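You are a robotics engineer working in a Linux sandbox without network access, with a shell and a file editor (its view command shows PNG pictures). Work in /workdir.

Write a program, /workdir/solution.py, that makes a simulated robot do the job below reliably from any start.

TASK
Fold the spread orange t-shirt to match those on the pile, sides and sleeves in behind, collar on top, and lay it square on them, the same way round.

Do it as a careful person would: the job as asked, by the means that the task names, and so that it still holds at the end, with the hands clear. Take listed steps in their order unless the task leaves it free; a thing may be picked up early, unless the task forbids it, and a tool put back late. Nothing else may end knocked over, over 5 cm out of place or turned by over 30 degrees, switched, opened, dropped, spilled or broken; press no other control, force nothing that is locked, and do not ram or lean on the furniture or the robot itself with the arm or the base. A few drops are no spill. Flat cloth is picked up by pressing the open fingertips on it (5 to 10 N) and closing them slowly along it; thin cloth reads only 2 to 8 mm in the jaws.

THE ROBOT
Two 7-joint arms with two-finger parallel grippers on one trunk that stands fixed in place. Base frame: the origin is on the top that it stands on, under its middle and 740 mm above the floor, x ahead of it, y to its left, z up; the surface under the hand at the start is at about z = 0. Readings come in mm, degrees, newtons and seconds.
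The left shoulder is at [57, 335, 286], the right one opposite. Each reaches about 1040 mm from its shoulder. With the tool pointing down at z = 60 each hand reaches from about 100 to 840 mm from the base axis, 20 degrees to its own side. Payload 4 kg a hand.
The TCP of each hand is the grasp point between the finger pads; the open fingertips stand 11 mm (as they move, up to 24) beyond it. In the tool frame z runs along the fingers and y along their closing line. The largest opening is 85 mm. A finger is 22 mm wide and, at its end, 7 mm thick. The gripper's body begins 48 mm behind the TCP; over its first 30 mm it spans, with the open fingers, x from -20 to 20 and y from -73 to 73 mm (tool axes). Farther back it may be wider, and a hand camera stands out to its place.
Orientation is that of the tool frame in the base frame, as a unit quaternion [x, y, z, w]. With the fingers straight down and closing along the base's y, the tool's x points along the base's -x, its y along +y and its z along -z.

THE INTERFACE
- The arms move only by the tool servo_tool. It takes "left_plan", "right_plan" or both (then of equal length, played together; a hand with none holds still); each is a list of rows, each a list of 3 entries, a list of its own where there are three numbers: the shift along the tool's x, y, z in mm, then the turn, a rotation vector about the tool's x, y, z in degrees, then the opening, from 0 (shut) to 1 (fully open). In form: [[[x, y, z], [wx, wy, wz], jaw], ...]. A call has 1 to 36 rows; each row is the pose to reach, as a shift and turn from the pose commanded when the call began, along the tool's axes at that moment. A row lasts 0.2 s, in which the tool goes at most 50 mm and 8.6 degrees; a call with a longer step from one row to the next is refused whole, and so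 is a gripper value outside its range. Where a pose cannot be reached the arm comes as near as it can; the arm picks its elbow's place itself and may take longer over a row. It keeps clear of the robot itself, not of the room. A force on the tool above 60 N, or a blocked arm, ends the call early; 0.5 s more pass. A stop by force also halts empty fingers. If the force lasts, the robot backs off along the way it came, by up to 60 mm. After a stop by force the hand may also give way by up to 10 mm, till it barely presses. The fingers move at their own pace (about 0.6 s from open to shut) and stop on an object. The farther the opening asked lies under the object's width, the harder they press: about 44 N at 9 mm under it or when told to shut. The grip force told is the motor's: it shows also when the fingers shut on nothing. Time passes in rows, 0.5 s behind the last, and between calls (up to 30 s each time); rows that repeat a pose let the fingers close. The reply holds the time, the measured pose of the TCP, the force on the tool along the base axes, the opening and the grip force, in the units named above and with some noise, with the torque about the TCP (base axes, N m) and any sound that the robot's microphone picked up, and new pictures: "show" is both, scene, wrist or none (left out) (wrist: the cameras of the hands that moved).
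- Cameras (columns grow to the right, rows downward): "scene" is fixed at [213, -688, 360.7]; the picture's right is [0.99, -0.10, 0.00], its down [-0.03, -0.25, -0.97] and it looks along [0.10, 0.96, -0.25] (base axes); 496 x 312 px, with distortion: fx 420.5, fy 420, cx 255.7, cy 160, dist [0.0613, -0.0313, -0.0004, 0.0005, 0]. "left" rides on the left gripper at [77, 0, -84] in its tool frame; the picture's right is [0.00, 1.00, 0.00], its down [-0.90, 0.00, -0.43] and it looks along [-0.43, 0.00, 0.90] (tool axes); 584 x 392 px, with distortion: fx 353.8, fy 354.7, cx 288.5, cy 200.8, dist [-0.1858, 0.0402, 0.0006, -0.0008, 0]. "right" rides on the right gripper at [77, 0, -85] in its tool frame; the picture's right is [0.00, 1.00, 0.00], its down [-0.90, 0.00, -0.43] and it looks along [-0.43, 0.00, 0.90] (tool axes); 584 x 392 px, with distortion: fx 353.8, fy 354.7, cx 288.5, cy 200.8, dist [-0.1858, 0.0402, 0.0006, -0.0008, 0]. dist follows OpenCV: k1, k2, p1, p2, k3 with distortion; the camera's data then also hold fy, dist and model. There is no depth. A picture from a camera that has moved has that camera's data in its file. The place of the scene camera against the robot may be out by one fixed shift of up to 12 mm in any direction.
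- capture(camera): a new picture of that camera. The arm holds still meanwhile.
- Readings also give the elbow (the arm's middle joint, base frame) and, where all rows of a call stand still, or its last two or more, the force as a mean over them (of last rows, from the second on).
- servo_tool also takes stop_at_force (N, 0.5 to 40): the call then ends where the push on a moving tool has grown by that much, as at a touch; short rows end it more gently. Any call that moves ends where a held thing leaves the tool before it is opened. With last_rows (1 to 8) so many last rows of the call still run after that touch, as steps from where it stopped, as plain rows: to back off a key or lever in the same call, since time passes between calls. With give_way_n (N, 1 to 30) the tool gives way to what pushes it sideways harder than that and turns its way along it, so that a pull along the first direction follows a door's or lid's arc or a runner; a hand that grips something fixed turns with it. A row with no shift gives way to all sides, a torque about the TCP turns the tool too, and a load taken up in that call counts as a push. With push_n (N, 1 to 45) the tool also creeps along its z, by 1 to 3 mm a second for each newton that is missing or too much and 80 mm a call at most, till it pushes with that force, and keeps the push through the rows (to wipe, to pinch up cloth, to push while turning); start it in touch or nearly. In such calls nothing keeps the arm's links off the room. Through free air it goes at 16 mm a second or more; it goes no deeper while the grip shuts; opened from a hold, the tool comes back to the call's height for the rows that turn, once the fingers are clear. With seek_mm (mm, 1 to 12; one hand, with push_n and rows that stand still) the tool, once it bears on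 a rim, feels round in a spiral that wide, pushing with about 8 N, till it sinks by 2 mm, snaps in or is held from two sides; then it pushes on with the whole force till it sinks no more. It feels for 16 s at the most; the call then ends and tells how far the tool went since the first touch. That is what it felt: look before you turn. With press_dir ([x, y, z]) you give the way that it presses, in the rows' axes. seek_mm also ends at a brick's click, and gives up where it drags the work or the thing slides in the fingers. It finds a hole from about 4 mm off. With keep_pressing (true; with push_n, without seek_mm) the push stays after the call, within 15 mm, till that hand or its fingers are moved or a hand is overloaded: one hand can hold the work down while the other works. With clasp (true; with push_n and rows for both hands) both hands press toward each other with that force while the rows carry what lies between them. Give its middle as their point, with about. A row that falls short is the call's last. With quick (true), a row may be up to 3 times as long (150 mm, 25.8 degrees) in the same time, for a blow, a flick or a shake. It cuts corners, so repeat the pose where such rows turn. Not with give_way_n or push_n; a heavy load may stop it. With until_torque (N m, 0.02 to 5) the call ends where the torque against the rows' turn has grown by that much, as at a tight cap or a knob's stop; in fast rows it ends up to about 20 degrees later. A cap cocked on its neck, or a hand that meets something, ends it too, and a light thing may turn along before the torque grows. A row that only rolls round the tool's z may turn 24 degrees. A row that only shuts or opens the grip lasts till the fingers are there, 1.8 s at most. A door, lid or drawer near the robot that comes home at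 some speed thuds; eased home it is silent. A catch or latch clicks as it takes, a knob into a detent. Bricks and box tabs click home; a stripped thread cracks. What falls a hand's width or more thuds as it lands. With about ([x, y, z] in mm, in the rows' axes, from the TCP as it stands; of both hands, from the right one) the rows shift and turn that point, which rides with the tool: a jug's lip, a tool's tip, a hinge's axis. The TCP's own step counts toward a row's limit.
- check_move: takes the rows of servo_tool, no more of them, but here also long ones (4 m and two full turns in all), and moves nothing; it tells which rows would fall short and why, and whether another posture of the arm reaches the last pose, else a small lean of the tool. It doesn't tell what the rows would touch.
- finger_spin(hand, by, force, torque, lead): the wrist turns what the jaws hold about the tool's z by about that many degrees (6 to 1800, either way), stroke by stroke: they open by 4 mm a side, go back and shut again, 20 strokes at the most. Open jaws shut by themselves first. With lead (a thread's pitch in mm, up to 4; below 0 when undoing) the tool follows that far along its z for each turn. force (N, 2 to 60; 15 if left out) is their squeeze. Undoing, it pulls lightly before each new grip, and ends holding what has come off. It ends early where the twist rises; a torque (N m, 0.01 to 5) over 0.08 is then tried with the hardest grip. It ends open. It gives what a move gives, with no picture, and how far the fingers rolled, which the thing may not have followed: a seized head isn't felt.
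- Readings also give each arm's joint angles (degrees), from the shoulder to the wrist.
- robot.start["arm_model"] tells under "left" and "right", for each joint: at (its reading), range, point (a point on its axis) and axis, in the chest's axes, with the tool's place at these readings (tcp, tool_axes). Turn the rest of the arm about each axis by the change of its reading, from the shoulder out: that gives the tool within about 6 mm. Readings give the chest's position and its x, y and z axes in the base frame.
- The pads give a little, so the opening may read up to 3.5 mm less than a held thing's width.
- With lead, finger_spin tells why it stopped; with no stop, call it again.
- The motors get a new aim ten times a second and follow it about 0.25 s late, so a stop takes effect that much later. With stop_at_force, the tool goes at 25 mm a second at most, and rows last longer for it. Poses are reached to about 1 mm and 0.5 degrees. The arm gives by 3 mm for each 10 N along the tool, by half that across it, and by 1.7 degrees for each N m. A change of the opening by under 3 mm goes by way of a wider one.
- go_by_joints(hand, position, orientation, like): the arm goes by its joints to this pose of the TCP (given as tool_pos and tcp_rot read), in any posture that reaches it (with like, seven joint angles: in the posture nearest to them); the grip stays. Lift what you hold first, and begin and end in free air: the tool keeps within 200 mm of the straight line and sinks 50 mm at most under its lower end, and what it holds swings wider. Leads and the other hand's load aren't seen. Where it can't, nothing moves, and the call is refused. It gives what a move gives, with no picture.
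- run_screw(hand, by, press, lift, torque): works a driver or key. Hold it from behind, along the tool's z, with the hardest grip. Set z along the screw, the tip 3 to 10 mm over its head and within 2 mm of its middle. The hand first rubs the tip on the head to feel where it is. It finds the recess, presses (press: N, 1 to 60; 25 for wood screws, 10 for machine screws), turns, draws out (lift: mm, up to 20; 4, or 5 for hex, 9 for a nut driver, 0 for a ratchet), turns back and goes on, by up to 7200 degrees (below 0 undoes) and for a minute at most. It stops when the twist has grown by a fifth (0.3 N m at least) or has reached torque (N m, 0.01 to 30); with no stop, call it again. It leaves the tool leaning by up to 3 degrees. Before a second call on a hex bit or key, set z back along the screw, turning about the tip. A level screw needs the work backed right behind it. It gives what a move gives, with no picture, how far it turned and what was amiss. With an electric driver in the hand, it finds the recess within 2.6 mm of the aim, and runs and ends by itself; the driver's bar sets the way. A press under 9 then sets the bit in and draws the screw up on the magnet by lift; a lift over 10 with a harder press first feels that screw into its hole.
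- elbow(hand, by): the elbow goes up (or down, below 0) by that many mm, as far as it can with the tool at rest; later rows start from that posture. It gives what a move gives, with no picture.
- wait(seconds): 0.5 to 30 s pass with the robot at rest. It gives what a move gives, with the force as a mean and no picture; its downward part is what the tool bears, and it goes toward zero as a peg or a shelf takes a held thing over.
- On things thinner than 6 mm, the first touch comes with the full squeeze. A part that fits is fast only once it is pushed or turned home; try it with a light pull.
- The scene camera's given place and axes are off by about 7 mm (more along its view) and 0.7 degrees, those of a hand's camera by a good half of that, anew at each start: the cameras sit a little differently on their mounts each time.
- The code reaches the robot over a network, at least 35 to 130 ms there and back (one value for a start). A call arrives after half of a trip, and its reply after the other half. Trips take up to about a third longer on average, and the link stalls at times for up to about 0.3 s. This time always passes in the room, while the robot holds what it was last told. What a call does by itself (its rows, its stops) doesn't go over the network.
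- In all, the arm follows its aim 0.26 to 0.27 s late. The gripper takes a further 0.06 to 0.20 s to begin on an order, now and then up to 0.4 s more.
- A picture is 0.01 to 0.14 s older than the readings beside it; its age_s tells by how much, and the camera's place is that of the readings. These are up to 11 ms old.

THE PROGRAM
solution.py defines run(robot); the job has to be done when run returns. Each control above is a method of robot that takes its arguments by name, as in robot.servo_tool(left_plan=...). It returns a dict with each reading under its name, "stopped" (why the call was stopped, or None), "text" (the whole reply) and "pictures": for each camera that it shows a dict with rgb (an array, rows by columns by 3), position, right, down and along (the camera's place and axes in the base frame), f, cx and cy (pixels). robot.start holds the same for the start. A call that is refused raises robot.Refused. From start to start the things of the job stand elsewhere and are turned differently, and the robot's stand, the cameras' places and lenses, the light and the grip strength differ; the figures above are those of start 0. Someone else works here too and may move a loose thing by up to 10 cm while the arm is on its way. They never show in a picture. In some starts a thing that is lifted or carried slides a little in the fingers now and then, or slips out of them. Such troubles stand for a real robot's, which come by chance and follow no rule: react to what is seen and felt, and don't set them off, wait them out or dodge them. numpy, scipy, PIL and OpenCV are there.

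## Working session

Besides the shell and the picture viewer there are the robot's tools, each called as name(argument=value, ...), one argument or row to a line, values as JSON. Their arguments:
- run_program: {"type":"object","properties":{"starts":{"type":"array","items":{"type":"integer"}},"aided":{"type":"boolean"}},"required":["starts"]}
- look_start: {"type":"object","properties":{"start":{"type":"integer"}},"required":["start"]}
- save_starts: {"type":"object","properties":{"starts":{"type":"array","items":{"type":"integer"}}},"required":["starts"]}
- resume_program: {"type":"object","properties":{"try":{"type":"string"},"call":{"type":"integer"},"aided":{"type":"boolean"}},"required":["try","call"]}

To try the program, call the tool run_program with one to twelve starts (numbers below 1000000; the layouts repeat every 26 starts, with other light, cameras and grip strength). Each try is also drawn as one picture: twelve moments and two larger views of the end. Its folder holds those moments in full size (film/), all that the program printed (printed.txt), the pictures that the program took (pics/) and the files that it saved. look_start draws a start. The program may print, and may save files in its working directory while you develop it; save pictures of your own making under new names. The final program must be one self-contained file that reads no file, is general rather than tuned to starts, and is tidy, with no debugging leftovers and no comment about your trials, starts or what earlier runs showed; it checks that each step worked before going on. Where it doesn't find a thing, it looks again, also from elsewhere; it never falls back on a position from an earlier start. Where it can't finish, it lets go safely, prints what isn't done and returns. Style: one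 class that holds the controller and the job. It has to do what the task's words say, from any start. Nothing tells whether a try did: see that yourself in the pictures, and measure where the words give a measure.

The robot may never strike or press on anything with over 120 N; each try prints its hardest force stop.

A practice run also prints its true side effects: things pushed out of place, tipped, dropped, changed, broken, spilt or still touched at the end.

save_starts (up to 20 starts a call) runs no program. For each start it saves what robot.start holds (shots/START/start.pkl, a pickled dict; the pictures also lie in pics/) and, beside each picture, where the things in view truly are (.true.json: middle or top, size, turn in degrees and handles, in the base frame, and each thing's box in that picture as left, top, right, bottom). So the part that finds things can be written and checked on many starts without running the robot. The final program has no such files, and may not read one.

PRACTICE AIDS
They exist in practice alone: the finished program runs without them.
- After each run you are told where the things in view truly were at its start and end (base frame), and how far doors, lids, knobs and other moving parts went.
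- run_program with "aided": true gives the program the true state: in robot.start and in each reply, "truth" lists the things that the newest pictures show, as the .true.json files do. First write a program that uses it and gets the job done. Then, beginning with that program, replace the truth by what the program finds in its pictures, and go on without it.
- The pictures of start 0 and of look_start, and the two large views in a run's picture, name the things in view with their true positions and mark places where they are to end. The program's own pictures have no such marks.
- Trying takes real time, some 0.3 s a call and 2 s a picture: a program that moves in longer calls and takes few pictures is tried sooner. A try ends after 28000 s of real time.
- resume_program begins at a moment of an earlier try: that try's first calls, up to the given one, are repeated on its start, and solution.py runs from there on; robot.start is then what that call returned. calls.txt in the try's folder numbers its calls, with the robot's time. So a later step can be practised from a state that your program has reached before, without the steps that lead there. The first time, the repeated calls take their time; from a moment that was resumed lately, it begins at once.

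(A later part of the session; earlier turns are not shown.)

```bash
cd /workdir; cat dev/core.py | sed -n 1,420p
```

```text
"""Folds a t-shirt that lies spread on its face and lays it, face up, on a pile of folded ones.

Both sides are folded in with their sleeves and the hem is folded up to the collar. The packet is
then slid half round, lifted by its folded end, so that it hangs, and laid down on its other face.

Lengths are in mm and angles in degrees.
A pose is (x, y, z, yaw, roll, pitch, jaw). At yaw the hand's camera looks along heading(yaw); roll
points the fingers along their closing line and pitch points them toward the camera's side.
A lie says how a shirt lies: (x, y, yaw, left, right, end), that is the point between its collar
tips, the direction from there to the hem, and how far from that point its three folds run.
"""
from types import SimpleNamespace

import cv2
import numpy as np
from scipy import ndimage
from scipy.optimize import least_squares
from scipy.spatial.transform import Rotation

Z, YAW, ROLL, PITCH, JAW = 2, 3, 4, 5, 6
TURN, LEFT, RIGHT, END = 2, 3, 4, 5

# The robot.
SIDE = {"left": 1, "right": -1}
HAND = {1: "left", -1: "right"}
SHOULDER = {hand: np.array([60.0, 330.0 * side, 286.0]) for hand, side in SIDE.items()}
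DOWN = np.diag([-1.0, 1.0, -1.0])
OPENING = 85.0
FINGERTIP = 23.5
FINGER_ROOM = 54.0
CAMERA = np.array([77.0, 0.0, -85.0])
SIGHT = np.array([-0.431, 0.0, 0.902])
WRIST = np.array([0.0, 0.0, -310.0])
WRIST_REACH = (285.0, 710.0)
UPPER_ARM = 421.0
FOREARM = 314.0
CALL_ROWS = 21
# Points of the hand, and how far each keeps from the upright axis through a shoulder.
CLEARANCES = (((0, 0, -20), 105), ((0, 0, -80), 125), (CAMERA, 105), ((0, 0, -160), 135),
              ((0, 0, -240), 135))
LEANS = np.mgrid[-80:81:2, -70:71:2].reshape(2, -1).T.astype(float)
LEAN_AXES = Rotation.from_euler("XY", LEANS, degrees=True).as_matrix() @ DOWN

# The shirt: half of its outline from the neck to the hem, along and across it.
OUTLINE = np.array([(14, 0), (12, 26), (6, 44), (0, 54), (40, 137), (104, 254), (198, 202),
                    (182, 166), (449, 166)], float)
SLEEVE_TIP, CUFF_CORNER, HEM_CORNER = OUTLINE[5], OUTLINE[6], OUTLINE[8]
SPREAD = (300.0, 300.0, 500.0)
FOLDED = (87.0, 87.0, 234.0)
ON_PILE = (90.0, 90.0, 212.0)
PRINT_AT = 138.0
PRINT_HALF = (66.0, 66.0)
PACKET_TOP = 18.0
PILE_TOP = 42.0
GRIP_SPAN = 70.0

# The map of the table that pictures are laid onto.
CELL = 2.0
GRID = np.moveaxis(np.mgrid[0:760:CELL, -760:760:CELL], 0, -1)


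def heading(angle):
    return np.array([np.cos(np.radians(angle)), np.sin(np.radians(angle))])


def bearing(vector):
    return np.degrees(np.arctan2(vector[1], vector[0]))


def wrapped(angle, around=0.0, period=360.0):
    return around + (angle - around + period / 2) % period - period / 2


def plane_axes(angle):
    return np.array([heading(angle), heading(angle + 90)])


def tool_axes(pose):
    return Rotation.from_euler("ZXY", pose[YAW:JAW], degrees=True).as_matrix() @ DOWN


def shifted(pose, by=(0, 0, 0), jaw=None):
    return np.r_[pose[:3] + by, pose[YAW:JAW], pose[JAW] if jaw is None else jaw]


def wrist_of(pose):
    return pose[:3] + tool_axes(pose) @ WRIST


def point_on(lie, along, across=0.0):
    return lie[:2] + np.array([along, across]) @ plane_axes(lie[TURN])


def middle_of(lie):
    return point_on(lie, min(lie[END], HEM_CORNER[0]) / 2)


def lie_at(point, along, yaw, folds):
    """The lie whose middle line passes through point, that far from the collar."""
    return np.r_[point - along * heading(yaw), yaw, folds]


def alike(lie, other, shift, turn):
    return (np.linalg.norm(middle_of(lie) - middle_of(other)) < shift
            and abs(wrapped(lie[TURN] - other[TURN])) < turn)


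def arch(x, power):
    """Falls from 1 at x = 0 to 0 at |x| = 1; under a circle, it leaves held cloth slack."""
    return (1 - min(abs(x), 1.0) ** power) ** (1 / power)


class ShirtFolder:
    def __init__(self, robot):
        self.robot = robot
        self.reply = None
        self.pose = {hand: np.array([0, 0, 0, 130 * side, 0, 0, 1.0]) for hand, side in SIDE.items()}
        self.read(robot.start)
        self.holding = set()
        self.mount_error = {hand: np.zeros(3) for hand in SIDE}
        self.rim_distance = self.outline_distances()
        self.shirt = None
        self.seen_twice = False
        self.pile = None
        self.pile_patch = None
        self.pile_print = None
        self.pile_side = 1
        self.aim = None

    # ---------------------------------------------------------------- moving

    def read(self, reply):
        """Keeps a reply and takes the hands' poses from it."""
        self.reply = reply
        for hand, pose in self.pose.items():
            axes = Rotation.from_quat(reply[hand + "_tcp_rot"]).as_matrix()
            yaw, roll, pitch = Rotation.from_matrix(axes @ DOWN).as_euler("ZXY", degrees=True)
            self.pose[hand] = np.r_[reply[hand + "_tool_pos"], wrapped(yaw, pose[YAW]), roll, pitch,
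                                    pose[JAW]]

    def gripping(self):
        """The hands that should hold cloth and still have it between their fingers."""
        return {hand for hand in self.holding if self.reply[hand + "_gripper_width"] > 1.0}

    def rows_through(self, paths, step, jaw_step):
        """Cuts the hands' paths, in step with each other, into rows that the arms accept."""
        hands = list(paths)
        rows = [np.array([self.pose[hand] for hand in hands])]
        for goal in np.stack([paths[hand] for hand in hands], axis=1):
            change = np.abs(goal - rows[-1])
            turn = np.hypot(change[:, YAW] + change[:, PITCH], change[:, ROLL])
            count = max(np.linalg.norm(change[:, :3], axis=1).max() / step, turn.max() / 8.2,
                        change[:, JAW].max() / jaw_step, 1)
            rows += list(np.linspace(rows[-1], goal, int(np.ceil(count - 1e-6)) + 1)[1:])
        return dict(zip(hands, np.stack(rows[1:], axis=1)))

    def play(self, paths, step=45.0, jaw_step=1.0, **options):
        """Sends the paths to the arms until a call is stopped; gives the rows it cut them into."""
        rows = self.rows_through(paths, step, jaw_step)
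        origin = dict(self.pose)
        total = len(next(iter(rows.values())))
        for first in range(0, total, CALL_ROWS):
            plans = {}
            for hand in rows:
                axes = tool_axes(origin[hand]).T
                part = rows[hand][first:first + CALL_ROWS]
                plans[hand + "_plan"] = [
                    [(axes @ (pose[:3] - origin[hand][:3])).tolist(),
                     Rotation.from_matrix(axes @ tool_axes(pose)).as_rotvec(degrees=True).tolist(),
                     float(np.clip(pose[JAW], 0, 1))] for pose in part]
                origin[hand] = self.pose[hand] = part[-1]
            self.read(self.robot.servo_tool(**plans, **options))
            if self.reply["stopped"] or self.gaps(rows)[:first + CALL_ROWS][-1] > 18:
                break
        return rows

    def gaps(self, rows):
        """How far the hands are from each row, with a degree counting as 2 mm."""
        return np.max([np.linalg.norm((rows[hand] - self.pose[hand]) * [1, 1, 1, 2, 2, 2, 0], axis=1)
                       for hand in rows], axis=0)

    def move(self, paths, step=45.0, jaw_step=1.0):
        """Takes the hands along their paths. Gives what is left of them if the cloth slips."""
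        paths = {hand: list(path) + [path[-1]] for hand, path in paths.items()}
        for _ in range(3):
            rows = self.play(paths, step, jaw_step)
            gaps = self.gaps(rows)
            paths = {hand: rows[hand][min(np.argmin(gaps) + 1, len(gaps) - 2):] for hand in rows}
            if self.gripping() != self.holding:
                self.holding = self.gripping()
                return paths
            if gaps[-1] < 8:
                return None
            if self.reply["stopped"]:
                raise RuntimeError(f"the arms were stopped ({self.reply['stopped']})")
        if gaps[-1] > 30:
            raise RuntimeError("the arms cannot reach where they are needed")
        return None

    def move_on(self, paths, step):
        """Takes the hands to the ends of their paths, even if one of them loses the cloth."""
        while paths:
            paths = self.move(paths, step)

    @staticmethod
    def set_out(hand, pose):
        """The pose, moved out so far that the upper arm leans forward; upright, the shoulder spins."""
        out = wrist_of(pose) - SHOULDER[hand] - (0, 0, UPPER_ARM)
        needed = np.sqrt(max((FOREARM + 55) ** 2 - out[2] ** 2, 0))
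        return shifted(pose, np.r_[out[:2] * max(needed / np.linalg.norm(out[:2]) - 1, 0), 0])

    def travel(self, *stops):
        """Moves empty hands through the stops, clear above the cloth; a stop has a pose per hand."""
        for first_try in (True, False):
            paths = {hand: [shifted(self.pose[hand], (0, 0, max(0, 125 - self.pose[hand][Z])))]
                     for hand in stops[0]}
            for stop in stops:
                for hand, path in paths.items():
                    way = np.linspace(path[-1], stop[hand], 7)
                    path += [self.set_out(hand, pose) for pose in way[1:-1]] + [stop[hand]]
            try:
                return self.move(paths)
            except RuntimeError:
                if self.reply["stopped"] or not first_try:
                    raise
                self.straighten()

    def reaching(self, hand, tip, yaw, lean=(0, 0), jaw=0.0, roll_weight=1.0):
        """The pose with the fingertips at tip, as near to the wanted lean as the arm has room for.

        lean is the level direction that the fingers point in, as long as their angle from plumb.
        """
        turn = Rotation.from_euler("z", yaw, degrees=True).as_matrix()
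        axes = turn @ LEAN_AXES
        centres = tip - FINGERTIP * axes[:, :, 2]
        forward, sideways = plane_axes(yaw) @ np.asarray(lean, float)
        cost = np.hypot(roll_weight * (LEANS[:, 0] - sideways), LEANS[:, 1] + forward)

        def from_column(point, owner):
            return np.linalg.norm((centres + axes @ np.asarray(point) - SHOULDER[owner])[:, :2], axis=1)

        reach = np.linalg.norm(centres + axes @ WRIST - SHOULDER[hand], axis=1)
        cost += np.abs(reach - np.clip(reach, *WRIST_REACH))
        cost += np.maximum(0, 210 - from_column(WRIST, HAND[-SIDE[hand]]))
        for point, gap in CLEARANCES:
            cost += sum(np.maximum(0, gap - from_column(point, owner)) for owner in SIDE)
        best = np.argmin(cost)
        lowest_edge = (0, 0, 11 * abs(axes[best, 2, 0]))
        return np.r_[centres[best] + lowest_edge, yaw, LEANS[best], jaw]

    def resting(self, hand):
        side = SIDE[hand]
        return np.array([430, 340 * side, 330, 130 * side, 0, 0, 1.0])

    def straighten(self):
        """Gives each raised, empty arm its usual posture again: elbow up, wrist clear of its stops."""
        for hand, side in SIDE.items():
            joints = self.reply[hand + "_joint angles"]
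            yaw = side * self.pose[hand][YAW]
            wound = abs(joints[6] - (180 - yaw)) > 150
            if joints[1] > 0 and -60 < joints[2] < 25 and joints[5] > 0 and not wound:
                continue
            yaw = np.clip(yaw, 30, 200)
            pose = np.array([450, 280 * side, 310, yaw * side, 0, 0, self.pose[hand][JAW]])
            try:
                reply = self.robot.go_by_joints(
                    hand=hand, position=pose[:3].tolist(), like=[-8, 20, -20, 85, 8, 78, float(165 - yaw)],
                    orientation=Rotation.from_matrix(tool_axes(pose)).as_quat().tolist())
            except self.robot.Refused:
                continue
            self.pose[hand] = pose
            self.read(reply)

    # ---------------------------------------------------------------- handling cloth

    def pushing(self, hand, force):
        """The options with which a call presses straight down, however the hand leans."""
        return {"push_n": force, "press_dir": (-tool_axes(self.pose[hand])[2]).tolist()}

    def press(self, hand, force):
        """Lowers the hand until it bears on what is under it."""
        for _ in range(4):
            self.play({hand: [self.pose[hand]] * 6}, **self.pushing(hand, force))
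            if self.reply[hand + "_ft_force"][2] > 0.6 * force:
                return True
        return False

    def edge_grip(self, hand, edge, outward, yaw, opening, lean=(0, 0), floor=0.0, thick=4.0):
        """Plans a pinch with one finger just off the edge and the other one on the cloth."""
        tip = edge - (opening / 2 - 4) * outward
        pose = self.reaching(hand, np.r_[tip, floor + thick], yaw, lean, opening / OPENING, 50.0)
        draw = -(opening / 2 - 5.5) * outward
        return SimpleNamespace(pose=pose, draw=draw, held=tip + draw, outward=outward, yaw=yaw,
                               lean=np.array([-pose[PITCH], pose[ROLL]]) @ plane_axes(yaw))

    def pinch(self, hand, grip):
        """Presses on the cloth and shuts the fingers so that the inner one stays where it is."""
        for force, deeper in ((7.5, 0.0), (9.5, 6.0)):
            pose = shifted(grip.pose, np.r_[-deeper * grip.outward, 6])
            self.move({hand: [pose]})
            if self.press(hand, force):
                self.play({hand: [shifted(self.pose[hand], np.r_[grip.draw, 0], jaw=0.13)]},
                          jaw_step=0.06, **self.pushing(hand, force))
                self.play({hand: [shifted(self.pose[hand], jaw=0.0)]})
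                self.holding.add(hand)
                self.holding = self.gripping()
                if hand in self.holding:
                    return True
            self.move({hand: [shifted(self.pose[hand], (0, 0, 25)), shifted(pose, (0, 0, 25))]})
        return False

    def take(self, grips, height):
        """Pinches the cloth with each hand, if it still lies where it was seen."""
        self.straighten()
        hovers = {hand: shifted(grip.pose, (0, 0, 100)) for hand, grip in grips.items()}
        # A hand that crosses over stays on its own side until it is low enough to pass under the other arm.
        waits = {hand: shifted(pose, (0, SIDE[hand] * max(0, -40 - SIDE[hand] * pose[1]), 0))
                 for hand, pose in hovers.items()}
        self.travel(waits, hovers)
        if not self.seen_twice and not self.unmoved(self.view(grips, height)):
            return False
        self.move({hand: [shifted(grip.pose, (0, 0, 30))] for hand, grip in grips.items()})
        if all(self.pinch(hand, grip) for hand, grip in grips.items()):
            return True
        self.let_go(grips)
        return False

    def let_go(self, hands, onward=(0, 0), jaw=0.25):
        """Opens the fingers a little and draws them out, brushing the edge onward."""
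        self.holding = set()
        paths = {}
        for hand in hands:
            opened = shifted(self.pose[hand], jaw=max(jaw, self.pose[hand][JAW]))
            drawn = shifted(opened, np.r_[onward, 0] - 28 * tool_axes(opened)[:, 2])
            paths[hand] = [opened, drawn, shifted(drawn, (0, 0, 70))]
        self.move(paths, step=25, jaw_step=0.12)

    def fold_path(self, hand, grip, normal, line, slack, low, end_lean, drag=0.0, roll_weight=1.0):
        """Poses that carry a pinched edge over to its mirror place across a fold.

        The fold runs where point @ normal equals line. The cloth is first drawn outward by drag.
        """
        radius = grip.held @ normal - line
        swing = 2 * wrapped(bearing(normal) - bearing(grip.outward))
        path = [self.reaching(hand, np.r_[grip.held + drag * t * normal, 4 + 26 * t], grip.yaw, grip.lean)
                for t in (0.25, 0.5, 0.75, 1.0) if drag]
        start = 30.0 if drag else 3.0
        for t in np.linspace(0, 1, 14)[1:]:
            out = np.cos(np.pi * t)
            place = grip.held + (drag - (2 * radius - slack) * (1 - out) / 2) * normal
            height = max(start + (low - start) * t, 0.95 * radius * arch(out, 1.4))
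            lean = grip.lean + t * t * (end_lean - grip.lean)
            path.append(self.reaching(hand, np.r_[place, height], grip.yaw + swing * t, lean,
                                      roll_weight=roll_weight))
        return path

    # ---------------------------------------------------------------- seeing

    @staticmethod
    def outline_distances():
        """Signed distances from the spread shirt's outline, per mm, with the collar at [200, 450]."""
        polygon = np.r_[OUTLINE, OUTLINE[::-1] * [1, -1]] + [200, 450]
        inside = cv2.fillPoly(np.zeros((850, 901), np.uint8), [polygon[:, ::-1].astype(np.int32)], 1)
        return ndimage.distance_transform_edt(1 - inside) - ndimage.distance_transform_edt(inside)

    def beyond(self, lie, points):
        """How far points are outside the outline of a shirt that lies so; below 0 inside it."""
        along, across = np.moveaxis((points - lie[:2]) @ plane_axes(lie[TURN]).T, -1, 0)
        spread = ndimage.map_coordinates(self.rim_distance, [along + 200, across + 450], order=1,
                                         mode="nearest")
        return np.max([spread, across - lie[LEFT], -across - lie[RIGHT], along - lie[END]], axis=0)

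    @staticmethod
    def project(picture, points):
        """The column and row of each point in a picture, and whether the picture holds it."""
        rays = points - picture["position"]
        depth = np.maximum(rays @ picture["along"], 1.0)
        x, y = rays @ picture["right"] / depth, rays @ picture["down"] / depth
        k1, k2, p1, p2, k3 = picture.get("dist", np.zeros(5))
        r2 = np.minimum(x * x + y * y, 2.0)
        bulge = 1 + r2 * (k1 + r2 * (k2 + r2 * k3))
        column = picture["cx"] + picture["f"] * (x * bulge + 2 * p1 * x * y + p2 * (r2 + 2 * x * x))
        row = picture["cy"] + picture.get("fy", picture["f"]) * (
            y * bulge + 2 * p2 * x * y + p1 * (r2 + 2 * y * y))
        rows, columns = picture["rgb"].shape[:2]
        held = (r2 < 1.8) & (column > 1) & (column < columns - 2) & (row > 1) & (row < rows - 2)
        return column.astype(np.float32), row.astype(np.float32), held

    @staticmethod
    def tints(rgb):
        """Log ratios of red to green and of green to blue, with the grey of the table as zero."""
        light = np.log(cv2.GaussianBlur(rgb, (0, 0), 0.8).astype(np.float32) + 2)
        tints = light[..., :2] - light[..., 1:]
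        for spread in (0.28, 0.15):
            grey = (np.abs(tints).max(axis=2) < spread) & (light[..., 1] > 3.6)
            if grey.mean() > 0.03:
                tints -= np.median(tints[grey], axis=0)
        return tints

    def hidden(self, viewer, eye, points):
        """Which points the fingers or the other hand cover, as seen from the viewer's camera."""
        rays = points - eye
        rays /= np.linalg.norm(rays, axis=-1, keepdims=True)
        covered = np.zeros(points.shape[:-1], bool)
        for hand, pose in self.pose.items():
            gap = self.reply[hand + "_gripper_width"] / 2
            tip = FINGERTIP - 12.5 * (2 * gap / OPENING) ** 2
            balls = [((0, side * (gap + out), tip - back), radius) for side in (1, -1)
                     for out, back, radius in ((4, 6, 16), (6, 22, 19), (14, 44, 28), (28, 62, 30))]
            if hand != viewer:
                balls += [(CAMERA, 50)] + [((0, 0, -back), 65) for back in range(60, 361, 60)]
            for place, radius in balls:
                centre = pose[:3] + tool_axes(pose) @ place - eye
                covered |= rays @ centre > np.sqrt(max(centre @ centre - radius ** 2, 0.0))
        return covered

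    def view(self, hands, height):
        """Takes pictures and lays them onto the map, as if all they show were at this height.

        cloth is 1 on orange cloth, -1 beside it and 0 where nothing is seen; rims lists the points
```

```bash
cd /workdir; cat dev/core.py | sed -n 420,890p
```

```text
        cloth is 1 on orange cloth, -1 beside it and 0 where nothing is seen; rims lists the points
        on its borders for each camera; tint shows the print.
        """
        points = np.dstack([GRID, np.full(GRID.shape[:2], height)])
        cloth, rims = np.zeros(GRID.shape[:2], np.float32), {}
        for hand in hands:
            picture = dict(self.robot.capture(camera=hand)["pictures"][hand])
            picture["position"] = picture["position"] - tool_axes(self.pose[hand]) @ self.mount_error[hand]
            column, row, seen = self.project(picture, points)
            seen[seen] = ~self.hidden(hand, picture["position"], points[seen])
            red, yellow = cv2.split(cv2.remap(self.tints(picture["rgb"]), column, row, cv2.INTER_LINEAR))
            orange = seen & (red > 0.29) & (yellow > 0.5 * red) & (yellow < 2.2 * red)
            filled = ndimage.binary_fill_holes(ndimage.binary_closing(orange))
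            filled = ndimage.binary_opening(filled, iterations=2)
            bare = seen & ~filled
            rims[hand] = GRID[ndimage.binary_dilation(filled) & ndimage.binary_dilation(bare)]
            cloth += filled.astype(np.float32) - bare
        return SimpleNamespace(cloth=np.sign(cloth), rims=rims, printed=filled & ~orange,
                               tint=cv2.GaussianBlur(np.where(seen, red, 0.5), (0, 0), 1.5))

    @staticmethod
    def cut_out(image, centre, yaw, half):
        """The part of a map about centre, turned so that its rows follow each other along yaw."""
        axes = plane_axes(yaw)
        cells = np.ceil(np.asarray(half) / CELL).astype(int)
        corner = (centre - GRID[0, 0]) / CELL - cells @ axes
        warp = np.c_[axes.T[::-1, ::-1], corner[::-1]]
        return cv2.warpAffine(image, warp, (2 * cells[1] + 1, 2 * cells[0] + 1),
                              flags=cv2.INTER_LINEAR | cv2.WARP_INVERSE_MAP)

    def matches(self, image, pattern, centre, reach, yaws, method):
        """For each yaw, how well and where within reach of centre the pattern fits a map best."""
        half = CELL * (np.array(pattern.shape) // 2) + reach
        for yaw in yaws:
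            scores = cv2.matchTemplate(self.cut_out(image, centre, yaw, half), pattern, method)
            best = np.array(np.unravel_index(np.argmax(scores), scores.shape))
            offset = CELL * (best - np.array(scores.shape) // 2)
            yield float(scores.max()), centre + offset @ plane_axes(yaw), yaw

    def find_outline(self, view, expected, reach, turn):
        """The lie of a shirt that is folded as expected, within reach and turn of there, or None."""
        along = min(expected[END], HEM_CORNER[0]) / 2
        size = CELL * np.ceil(np.array([along + 30, min(expected[LEFT:END].max(), 254) + 30]) / CELL)
        cells = np.moveaxis(np.mgrid[-size[0]:size[0] + 1:CELL, -size[1]:size[1] + 1:CELL], 0, -1)
        out = self.beyond(np.r_[-along, 0, 0, expected[LEFT:]], cells)
        pattern = ((out < 0) / np.sum(out < 0) - (np.abs(out - 12) < 12) / np.sum(np.abs(out - 12) < 12)) / 2
        found = self.matches(view.cloth, pattern.astype(np.float32), middle_of(expected), reach,
                             expected[TURN] + np.arange(-turn, turn, 5), cv2.TM_CCORR)
        score, centre, yaw = max(found, key=lambda m: m[0] + 0.02 * heading(m[2] - expected[TURN])[0])
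        if score < 0.55:
            return None
        return self.fit(np.concatenate(list(view.rims.values())), lie_at(centre, along, yaw, expected[LEFT:]))

    def fit(self, rim, guess):
        """Moves a lie and its folds until its outline runs along the cloth's borders.

        Once both sides are folded in, the lie's middle line is the one halfway between those folds.
        """
        def misfit(lie, points):
            return np.r_[self.beyond(lie, points), 0.3 * (lie - guess), even * (lie[LEFT] - lie[RIGHT])]

        even = 300.0 * (guess[LEFT:END].max() < HEM_CORNER[1])
        lie = guess.copy()
        if even:
            lie[LEFT:END] = lie[LEFT:END].mean()
        for scale in (8.0, 4.0, 2.5):
            close = rim[np.abs(self.beyond(lie, rim)) < 3 * scale]
            lie = least_squares(misfit, lie, args=(close,), loss="soft_l1", f_scale=scale / 2, ftol=1e-4).x
        return lie

    def find_print(self, view, near):
        """The lie of the shirt whose print is that of the pile and shows close by, or None."""
        search = (view.tint, self.pile_print, point_on(near, PRINT_AT), 130.0)
        yaws = near[TURN] + np.arange(-180, 180, 4)
        yaw = max(self.matches(*search, yaws, cv2.TM_CCOEFF_NORMED), key=lambda m: m[0])[2]
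        yaws = yaw + np.arange(-3, 3.1, 0.5)
        score, centre, yaw = max(self.matches(*search, yaws, cv2.TM_CCOEFF_NORMED), key=lambda m: m[0])
        return lie_at(centre, PRINT_AT, wrapped(yaw), near[LEFT:]) if score > 0.55 else None

    def strays(self, view, lie, margin):
        """The points of a shirt that stick out of the outline of this lie by more than margin."""
        out = self.beyond(lie, GRID)
        labels, _ = ndimage.label(view.cloth > 0)
        own = np.isin(labels, labels[(out < -20) & (labels > 0)])
        return GRID[ndimage.binary_opening(own & (out > margin))]

    def unmoved(self, view):
        """Whether a close view agrees with where the shirt is taken to lie."""
        out = self.beyond(self.shirt, GRID)
        bare = np.sum((view.cloth < 0) & (out < -12))
        return (bare + len(self.strays(view, self.shirt, 12.0))) * CELL ** 2 < 1500

    def look_at(self, spot, height):
        """Views a spot from above with the hand on the pile's side; the other one keeps away."""
        side = self.pile_side
        for yaw, pitch in ((180, 18), (180, 8), (60, 25), (180, -5)):
            pose = np.array([0, 0, 0, yaw * side, 0, pitch, 1.0])
            pose[:3] = np.r_[spot, height] - tool_axes(pose) @ (CAMERA + 430 * SIGHT)
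            if np.linalg.norm(self.set_out(HAND[side], pose) - pose) < 22:
                break
        self.travel({HAND[side]: pose, HAND[-side]: self.resting(HAND[-side])})
        return self.view([HAND[side]], height)

    def overview(self, middle, yaw, pitch=0):
        """Views the table with both hands, held on either side of middle."""
        self.travel({hand: np.r_[np.add(middle, (0, 170 * side)), 360, yaw * side, 0, pitch, 1.0]
                     for hand, side in SIDE.items()})
        return self.view(SIDE, 3.0)

    def find_shirt(self, expected, reach=130.0, turn=45):
        """Finds the shirt on the table, from other places too if need be; gives the view of it."""
        for aside in ((0, 0), (-50, 90), (-50, -90), (70, 0)):
            if expected[END] < HEM_CORNER[0]:
                view = self.look_at(middle_of(expected) + aside, PACKET_TOP - 6)
            else:
                view = self.overview(np.add((480, 0), aside), 180)
            lie = self.find_outline(view, expected, reach, turn)
            if lie is not None:
                self.shirt = np.r_[lie[:2], wrapped(lie[TURN]), lie[LEFT:]]
                self.seen_twice = False
                return view
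            reach += 40
        raise RuntimeError("the shirt cannot be found in the shape that it should have")

    def find_shirt_again(self):
        """Looks whether the shirt has moved since it was last seen."""
        before = self.shirt
        self.find_shirt(before)
        self.seen_twice = alike(self.shirt, before, 6, 2)

    def survey(self):
        """Finds the spread shirt and, if it shows, roughly where the pile is.

        A camera that sits a little off shifts what it sees, and shifts it the other way once the
        hand has turned round: two opposite views give that error.
        """
        self.straighten()
        outward = self.overview((320, 0), 0, 20)
        inward = self.find_shirt(lie_at((330, 0), HEM_CORNER[0] / 2, 0.0, SPREAD), 220.0, 180)
        errors = []
        for hand in SIDE:
            there, back = (middle_of(self.fit(view.rims[hand], self.shirt)) for view in (outward, inward))
            error = (back - there) / 2 * (np.linalg.norm(back - there) < 30)
            self.mount_error[hand] = tool_axes(self.pose[hand]).T @ np.r_[error, 0]
            errors.append(error)
        self.shirt[:2] -= np.mean(errors, axis=0)
        self.pile_patch = self.other_cloth(inward)
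        if self.pile_patch is not None and self.pile_patch[:, 1].mean() < 0:
            self.pile_side = -1

    def other_cloth(self, view):
        """The points of the largest orange patch beside the shirt, or None."""
        labels, _ = ndimage.label((view.cloth > 0) & (self.beyond(self.shirt, GRID) > 15))
        sizes = np.bincount(labels.ravel())[1:] * CELL ** 2
        if sizes.size and sizes.max() > 3000:
            return GRID[labels == np.argmax(sizes) + 1]
        return None

    def find_pile(self):
        """Finds the pile by its outline; the print gives the top shirt's place and direction."""
        spots = [(x, y * side) for side in (self.pile_side, -self.pile_side)
                 for x, y in ((330, 400), (260, 600))]
        for spot in spots if self.pile_patch is None else [self.pile_patch.mean(axis=0)] + spots:
            for _ in range(3):
                self.pile_side = 1 if spot[1] > 0 else -1
                view = self.look_at(spot, PILE_TOP)
                patch = self.other_cloth(view)
                if patch is None:
                    break
                centre = patch.mean(axis=0)
                if np.linalg.norm(centre - spot) < 50:
                    if self.read_pile(view, centre):
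                        self.pile_patch = patch
                        return
                    centre = centre + (30, 0)
                spot = centre
        raise RuntimeError("the pile cannot be found")

    def read_pile(self, view, centre):
        """Notes how the pile lies and what its print looks like; tells if the view shows both."""
        lie = self.find_outline(view, lie_at(centre, ON_PILE[2] / 2, 0.0, ON_PILE), 40.0, 90)
        if lie is None:
            return False
        ink = GRID[view.printed & (self.beyond(lie, GRID) < -12)]
        if len(ink) * CELL ** 2 < 1000:
            return False
        axes = plane_axes(lie[TURN])
        spot = np.percentile(ink @ axes.T, [2, 98], axis=0).mean(axis=0) @ axes
        yaw = lie[TURN] + (0 if (spot - middle_of(lie)) @ axes[0] > 0 else 180)
        self.pile = lie_at(spot, PRINT_AT, wrapped(yaw), ON_PILE)
        self.pile_print = self.cut_out(view.tint, spot, yaw, PRINT_HALF)
        return True

    # ---------------------------------------------------------------- folding

    def fold_line(self, fold):
        """The outward normal of a fold, and how far along that normal it is to run."""
        normal = heading(self.shirt[TURN] + {LEFT: 90, RIGHT: -90, END: 0}[fold])
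        return normal, self.shirt[:2] @ normal + FOLDED[fold - LEFT]

    def clear_of_pile(self, edge, outward):
        """A point on the shirt's edge, moved onto the cloth if the fingers would touch the pile there."""
        if self.pile_patch is None:
            return edge
        gap = np.linalg.norm(self.pile_patch - edge, axis=1).min()
        return edge - np.clip(FINGER_ROOM - gap, 0, 28) * outward

    def side_plan(self, fold):
        """The hand on that side takes the side seam at the hem, the other one the cuff."""
        side = 1 if fold == LEFT else -1
        normal, line = self.fold_line(fold)
        cuff = (CUFF_CORNER - SLEEVE_TIP) / np.linalg.norm(CUFF_CORNER - SLEEVE_TIP)
        holds = ((HAND[side], HEM_CORNER - (16, 0), np.array([0, 1.0]), 2.0, 0.0, 20.0),
                 (HAND[-side], SLEEVE_TIP + 40 * cuff, np.array([-cuff[1], cuff[0]]), 13.0, 20.0, 18.0))
        grips, paths = {}, {}
        for hand, edge, outward, slack, pitch, lean in holds:
            outward = outward * [1, side] @ plane_axes(self.shirt[TURN])
            yaw = wrapped(bearing(outward) + 90, 180 * SIDE[hand], 180)
            edge = self.clear_of_pile(point_on(self.shirt, *edge * [1, side]), outward)
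            grips[hand] = self.edge_grip(hand, edge, outward, yaw, 36.0, pitch * heading(yaw))
            paths[hand] = self.fold_path(hand, grips[hand], normal, line, slack, 18.0,
                                         lean * normal - pitch * heading(self.shirt[TURN]))
        return grips, paths, np.zeros(2)

    def hem_plan(self, fold):
        """Both hands take the hem and first draw the shirt out to where the arms have room."""
        normal, line = self.fold_line(fold)
        drag = np.clip(380 - point_on(self.shirt, FOLDED[2] / 2)[0], 40, 230)
        grips, paths = {}, {}
        for hand, side in SIDE.items():
            inward = heading(self.shirt[TURN] - 90 * side)
            edge = point_on(self.shirt, HEM_CORNER[0], side * (GRIP_SPAN - 2))
            grips[hand] = self.edge_grip(hand, edge, normal, self.shirt[TURN] + 90 * side, 38.0, 22 * inward,
                                         thick=8.0)
            paths[hand] = self.fold_path(hand, grips[hand], normal, line, -10.0, 24.0,
                                         22 * inward + 10 * normal, drag, roll_weight=0.25)
        return grips, paths, drag * normal

    def fold(self, fold):
        """Makes one of the three folds with both hands, and tucks in what is left sticking out."""
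        for _ in range(4):
            grips, paths, drag = (self.hem_plan if fold == END else self.side_plan)(fold)
            if self.take(grips, 3.0):
                break
            self.find_shirt_again()
        else:
            raise RuntimeError("the cloth cannot be pinched")
        self.move_on(paths, 35.0)
        self.let_go(SIDE, -20 * self.fold_line(fold)[0])
        self.shirt[:2] += drag
        for tucks in range(4):
            folds = np.where(np.arange(LEFT, END + 1) == fold, FOLDED, self.shirt[LEFT:])
            view = self.find_shirt(np.r_[self.shirt[:LEFT], folds])
            stray = self.strays(view, np.r_[self.shirt[:LEFT], folds], 22.0)
            if len(stray) * CELL ** 2 < 500:
                return
            if tucks == 3 or not self.tuck(stray, folds):
                break
        if len(stray) * CELL ** 2 > 4000:
            raise RuntimeError("the cloth does not stay folded")

    def fold_sides(self):
        for fold in (LEFT, RIGHT)[::self.pile_side]:
            self.fold(fold)

    def fold_hem(self):
        self.fold(END)

    def tuck(self, stray, folds):
        """Takes the point that sticks out farthest over a fold and lays it where it belongs."""
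        lines = [self.fold_line(fold) for fold in (LEFT, RIGHT, END)
                 if folds[fold - LEFT] < SPREAD[fold - LEFT] - 60]
        normal, line = max(lines, key=lambda fold: np.max(stray @ fold[0]) - fold[1])
        over = stray @ normal - line
        if over.max() < 35:
            return False
        farthest = stray[np.argmax(over)]
        edge = stray[np.linalg.norm(stray - farthest, axis=1) < 20].mean(axis=0)
        edge += ((farthest - edge) @ normal) * normal
        side = 1 if edge[1] > 0 else -1
        hand = HAND[side]
        self.travel({HAND[-side]: self.resting(HAND[-side])})
        grip = self.edge_grip(hand, edge, normal, wrapped(bearing(normal) + 90, 140 * side, 180), 32.0)
        self.travel({hand: shifted(grip.pose, (0, 0, 110))})
        if self.pinch(hand, grip):
            self.move_on({hand: self.fold_path(hand, grip, normal, line, 4.0, 24.0, 20 * normal)}, 30.0)
        self.let_go([hand], -20 * normal)
        return True

    # ---------------------------------------------------------------- turning and stacking

    def free_spot(self):
        """A place ahead of the robot where the packet can turn without touching the pile."""
        for aside in range(20, -121, -10):
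            spot = np.array([460.0, aside * self.pile_side])
            way = np.linspace(spot - (90, 0), spot, 4)
            if self.beyond(self.pile, way).min() > 180:
                break
        return spot

    def slide(self, goal, by):
        """Presses the packet's middle with open fingers and slides it to goal, turning it by so much."""
        side = self.pile_side
        hand = HAND[side]
        centre = middle_of(self.shirt)
        yaw = 140 * side - by / 2
        above = self.reaching(hand, np.r_[centre, PACKET_TOP + 2], yaw, jaw=1.0, roll_weight=50.0)
        self.straighten()
        self.travel({hand: shifted(above, (0, 0, 110))})
        self.move({hand: [above]})
        if self.press(hand, 5.0):
            height = self.pose[hand][Z] - FINGERTIP
            count = int(max(abs(by) / 7.5, np.linalg.norm(goal - centre) / 20)) + 2
            path = [self.reaching(hand, np.r_[centre + t * (goal - centre), height], yaw + t * by, jaw=1.0,
                                  roll_weight=50.0) for t in np.linspace(0, 1, count)[1:]]
            self.play({hand: path + path[-1:]}, **self.pushing(hand, 5.0))
        self.move({hand: [shifted(self.pose[hand], (0, 0, 30))]})
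        return lie_at(goal, self.shirt[END] / 2, self.shirt[TURN] + by, self.shirt[LEFT:])

    def turn_round(self):
        """Brings the face-down packet's folded end toward the robot: turning it over swaps its ends."""
        for _ in range(4):
            goal = self.free_spot()
            by = wrapped(self.pile[TURN] / 8 - 4 * self.pile_side + 180 - self.shirt[TURN], 60 * self.pile_side)
            if abs(by) < 16 and np.linalg.norm(middle_of(self.shirt) - goal) < 40:
                return
            self.find_shirt(self.slide(goal, by))
        raise RuntimeError("the folded shirt cannot be turned round")

    def carrying(self, hand, yaw, roll):
        """The yaw and lean of a hand on the packet's end. The far arm leans over from its side."""
        side = self.pile_side
        if SIDE[hand] == side:
            return yaw + 270 * side, roll * heading(yaw)
        return yaw - 90 * side, roll * heading(yaw) + 40 * heading(yaw + 90 * side)

    def carry_paths(self, stations):
        """Paths for both hands through stations of (middle of the held end, height, yaw, roll)."""
        return {hand: [self.reaching(hand, np.r_[middle + side * GRIP_SPAN * heading(yaw + 90), height],
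                                     *self.carrying(hand, yaw, roll), roll_weight=0.5)
                       for middle, height, yaw, roll in stations] for hand, side in SIDE.items()}

    def lift(self, floor):
        """Pinches the folded end at its corners and lifts it toward the collar until the packet hangs.

        Gives the stations of the way up and the length that hangs, or None if it was not taken.
        """
        outward = heading(self.shirt[TURN])
        yaw = wrapped(self.shirt[TURN], 0, 180)
        end = point_on(self.shirt, self.shirt[END])
        grips = {}
        for side in (self.pile_side, -self.pile_side):
            hand_yaw, lean = self.carrying(HAND[side], yaw, 0.0)
            grips[HAND[side]] = self.edge_grip(HAND[side], end + side * GRIP_SPAN * heading(yaw + 90), outward,
                                               hand_yaw, 42.0, lean - 7 * outward, floor, thick=14.0)
        if not self.take(grips, floor + PACKET_TOP - 6):
            return None
        held = np.mean([grip.held for grip in grips.values()], axis=0)
        length = (held - self.shirt[:2]) @ outward
        way = [(held - 0.85 * length * t * outward, floor + 8 + (length + 20) * arch(1 - t, 1.4), yaw, 0.0)
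               for t in np.linspace(0, 1, 9)]
        return way, length

    def put_back(self, way):
        """Lays the packet down again along the stations that it has come by."""
        self.move_on(self.carry_paths(way[::-1]), 30.0)
        self.let_go(SIDE, jaw=0.35)

    def carry_through(self, stations, way):
        """Carries the packet through the stations, noting in way those that it has passed."""
        paths = self.carry_paths(stations)
        slipped = self.move(paths, 28.0)
        way += stations[:np.argmin(self.gaps({hand: np.array(paths[hand]) for hand in paths})) + 1]
        return not slipped

    def lay_on_pile(self, rise, length):
        """Hangs the packet over the pile's collar, lowers it and draws it out along the pile."""
        top = PILE_TOP + length + 25
        way = []
        if not self.carry_through(rise[1:] + [(rise[-1][0], max(top, rise[-1][1]), rise[-1][2], 0.0)], way):
            return self.put_back(rise[:1] + way)
        for along in (25.0, 0.0, 50.0):
            over = [(point_on(self.pile, at), top, self.pile[TURN], 0.0) for at in (100.0, along)]
            if not self.carry_through(over, way):
                return self.put_back(rise[:1] + way)
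            pile = self.find_print(self.view([HAND[self.pile_side]], PILE_TOP), self.pile)
            if pile is not None:
                break
        else:
            return self.put_back(rise[:1] + way)
        if not alike(pile, self.pile, 14, 5):
            self.pile = pile
        pile = self.pile
        collar = (ON_PILE[2] - self.shirt[END]) / 2 - 5
        # Both hanging halves go down just behind the pile's edge, so that they trail and end up taut.
        down = [(point_on(pile, collar - 23), top, pile[TURN], -10.0)]
        down += [(point_on(pile, collar - 23 + (length + 23) * t), PILE_TOP + 14 + (length - 34) * arch(t, 1.3),
                  pile[TURN], -10 - 15 * t) for t in np.linspace(0, 1, 11)]
        self.move_on(self.carry_paths(down), 25.0)
        self.let_go(SIDE, jaw=0.35)
        self.shirt = self.aim = lie_at(point_on(pile, collar), 0.0, pile[TURN], ON_PILE)
        return True

    def carry_over(self, floor):
        """Takes the packet from a surface at this height and lays it on the pile; tells if it did."""
        taken = self.lift(floor)
        return bool(taken and self.lay_on_pile(*taken))

    def lies_square(self):
        """Looks at the shirt on the pile, and tells whether it lies in line, where it was aimed."""
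        for aside in ((0, 0), (60, 0), (0, -60)):
            view = self.look_at(middle_of(self.pile) + aside, PILE_TOP + 20)
            top = self.find_print(view, self.shirt)
            if top is not None:
                self.shirt = top
                hanging = len(self.strays(view, self.pile, 35.0)) * CELL ** 2
                return alike(top, self.aim, 25, 11) and hanging < 1000
        raise RuntimeError("the shirt is folded, but its front does not show on the pile")

    def stack(self):
        """Turns the packet over onto the pile, and lays it again if it is not in line."""
        for _ in range(4):
            self.find_pile()
            self.turn_round()
            if self.carry_over(0.0):
                break
            self.find_shirt_again()
        else:
            raise RuntimeError("the folded shirt cannot be carried to the pile")
        for tries_left in (2, 1, 0):
            if self.lies_square():
                return
            if tries_left:
                self.seen_twice = True
                self.carry_over(PILE_TOP)
        raise RuntimeError("the shirt is folded, but it does not lie square on the pile")

    # ---------------------------------------------------------------- the job

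    def set_down(self):
        """Lowers whatever is still held."""
        if self.holding:
            self.move_on({hand: [shifted(self.pose[hand], (0, 0, min(0, PILE_TOP + 50 - self.pose[hand][Z])))]
                          for hand in self.holding}, 25.0)

    def withdraw(self):
        """Takes the hands clear that are not clear yet."""
        hands = [hand for hand, pose in self.pose.items() if hand in self.holding or pose[Z] < 200]
        if hands:
            self.let_go(hands)

    def attempt(self, steps):
        """Takes the named steps in order; if one fails, prints why and which ones are left."""
        for done, step in enumerate(steps.values()):
            try:
                step()
            except (RuntimeError, self.robot.Refused) as problem:
                print(f"Not done: {', '.join(list(steps)[done:])}. Reason: {problem}")
                return

    def run(self):
        self.attempt({"finding the shirt": self.survey,
                      "folding its sides and sleeves in": self.fold_sides,
                      "folding its hem up": self.fold_hem,
                      "laying it square on the pile": self.stack})
        self.attempt({"setting the cloth down": self.set_down})
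        self.attempt({"taking the hands clear": self.withdraw})


def run(robot):
    ShirtFolder(robot).run()
```

```bash
cd /workdir; grep -v '^   ' runs/021_start401/log.txt | cut -c1-260; cat tmp/cmp.py; python3 tmp/cmp.py 021_start390:328,426,120 021_start391:301,366,59 021_start392:305,359,62 021_start395:248,521,123 021_start396:247,517,80 021_start399:383,459,123 021_start400:237,510,77 021_start401:286,338,102 021_start404:414,473,86 021_start406:269,449,93 021_start409:362,387,88 021_start414:356,476,90
```

```text
STRAIGHTEN 3.6 [-2,22,-44,81,15,83,139] [-46,32,-84,86,32,90,143] -> [-2,22,-44,81,15,83,139] [-10,14,-22,92,5,76,137]
VIEW 1 t=7.0 real=11 ['left', 'right'] 3.0
VIEW 2 t=15.0 real=17 ['left', 'right'] 3.0
FIND_OUTLINE -> [93.3,-82.,5.7,300.,300.,500.]
SURVEY -> None
VIEW 3 t=20.9 real=24 ['left', 'right'] 3.0
STRAY 12.0 0
UNMOVED -> True
PINCH -> True
PINCH -> True
VIEW 4 t=48.0 real=318 ['left', 'right'] 3.0
FIND_OUTLINE -> [88.6,-82.1,6.2,84.7,300.,500.]
STRAY 22.0 0
FOLD -> None
VIEW 5 t=53.2 real=323 ['right', 'left'] 3.0
STRAY 12.0 0
UNMOVED -> True
PINCH -> True
PINCH -> True
VIEW 6 t=76.0 real=517 ['left', 'right'] 3.0
FIND_OUTLINE -> [89.2,-76.8,4.9,85.,85.,500.]
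STRAY 22.0 0
FOLD -> None
VIEW 7 t=83.3 real=523 ['left', 'right'] 3.0
STRAY 12.0 0
UNMOVED -> True
PINCH -> True
PINCH -> True
VIEW 8 t=111.0 real=808 ['left'] 12.0
FIND_OUTLINE -> [250.2,-60.9,4.5,85.3,85.3,219.]
STRAY 22.0 0
FOLD -> None
VIEW 9 t=116.1 real=812 ['left'] 42.0
FIND_OUTLINE -> [182.4,313.,11.3,87.9,87.9,217.2]
READ_PILE -> True
STRAIGHTEN 4.4 [-80,38,-98,92,13,98,100] [-41,14,-50,92,11,80,40] -> [-13,14,-25,91,6,76,107] [-42,14,-50,92,11,80,40]
SLIDE -> [569.4,15.,177.4,85.3,85.3,219.]
VIEW 10 t=141.7 real=1080 ['left'] 12.0
FIND_OUTLINE -> [566.7,7.,174.4,84.3,84.3,220.6]
VIEW 11 t=148.9 real=1088 ['left', 'right'] 12.0
STRAY 12.0 0
UNMOVED -> True
PINCH -> True
PINCH -> True
VIEW 12 t=179.6 real=1631 ['left'] 42.0
FIND_PRINT -> [189.4,311.3,11.3,90.,90.,212.]
LAY_ON_PILE -> True
VIEW 13 t=198.9 real=1794 ['left'] 62.0
FIND_PRINT -> [157.9,349.8,-1.2,90.,90.,212.]
STRAY 35.0 0
LIES_SQUARE -> False
STRAIGHTEN 3.2 [7,11,9,86,-1,88,2] [-52,21,-69,91,19,82,32] -> [7,11,9,86,-1,88,2] [-10,14,-22,92,5,76,38]
PINCH -> True
PINCH -> True
VIEW 14 t=234.9 real=2045 ['left'] 42.0
FIND_PRINT -> [186.2,316.3,12.3,90.,90.,212.]
LAY_ON_PILE -> True
VIEW 15 t=247.7 real=2100 ['left'] 62.0
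FIND_PRINT -> [182.4,301.3,16.3,90.,90.,212.]
STRAY 35.0 0
LIES_SQUARE -> True
END t 247.7 real 2100 shirt [182.4,301.3,16.3,90.,90.,212.] pile [189.4,311.3,11.3,90.,90.,212.] [293.3,332.] mount [5.2,-4.6,-0.] [3.4,0.3,-0.]
"""final stacks (dev build) round the true pile with the mount error taken out: run:x,y,turned"""
import sys; sys.path.insert(0,'/workdir/dev')
from off import *
ims=[]
for a in sys.argv[1:]:
    n,t=a.split(':'); x,y,turn=map(float,t.split(','))
    d=load(sorted(glob.glob(f'/workdir/runs/{n}/v*.pkl'))[-1]); p=fixed(d,'left')
    im=flat(p,(x,y),turn-90,60,half=(140,120),res=0.8).copy()
    im=np.clip(im*(150/np.percentile(im,80)),0,255).astype('u1')
    cv2.rectangle(im,(int((120-94.5)/.8),int((140-114.5)/.8)),(int((120+94.5)/.8),int((140+114.5)/.8)),(0,255,255),1)
    cv2.putText(im,f"{n} tilt {np.degrees(np.arccos(-p['along'][2])):.0f}",(3,14),0,.5,(0,255,0)); ims.append(im)
sheet('/workdir/tmp/o.png',ims,min(4,len(ims)))
```

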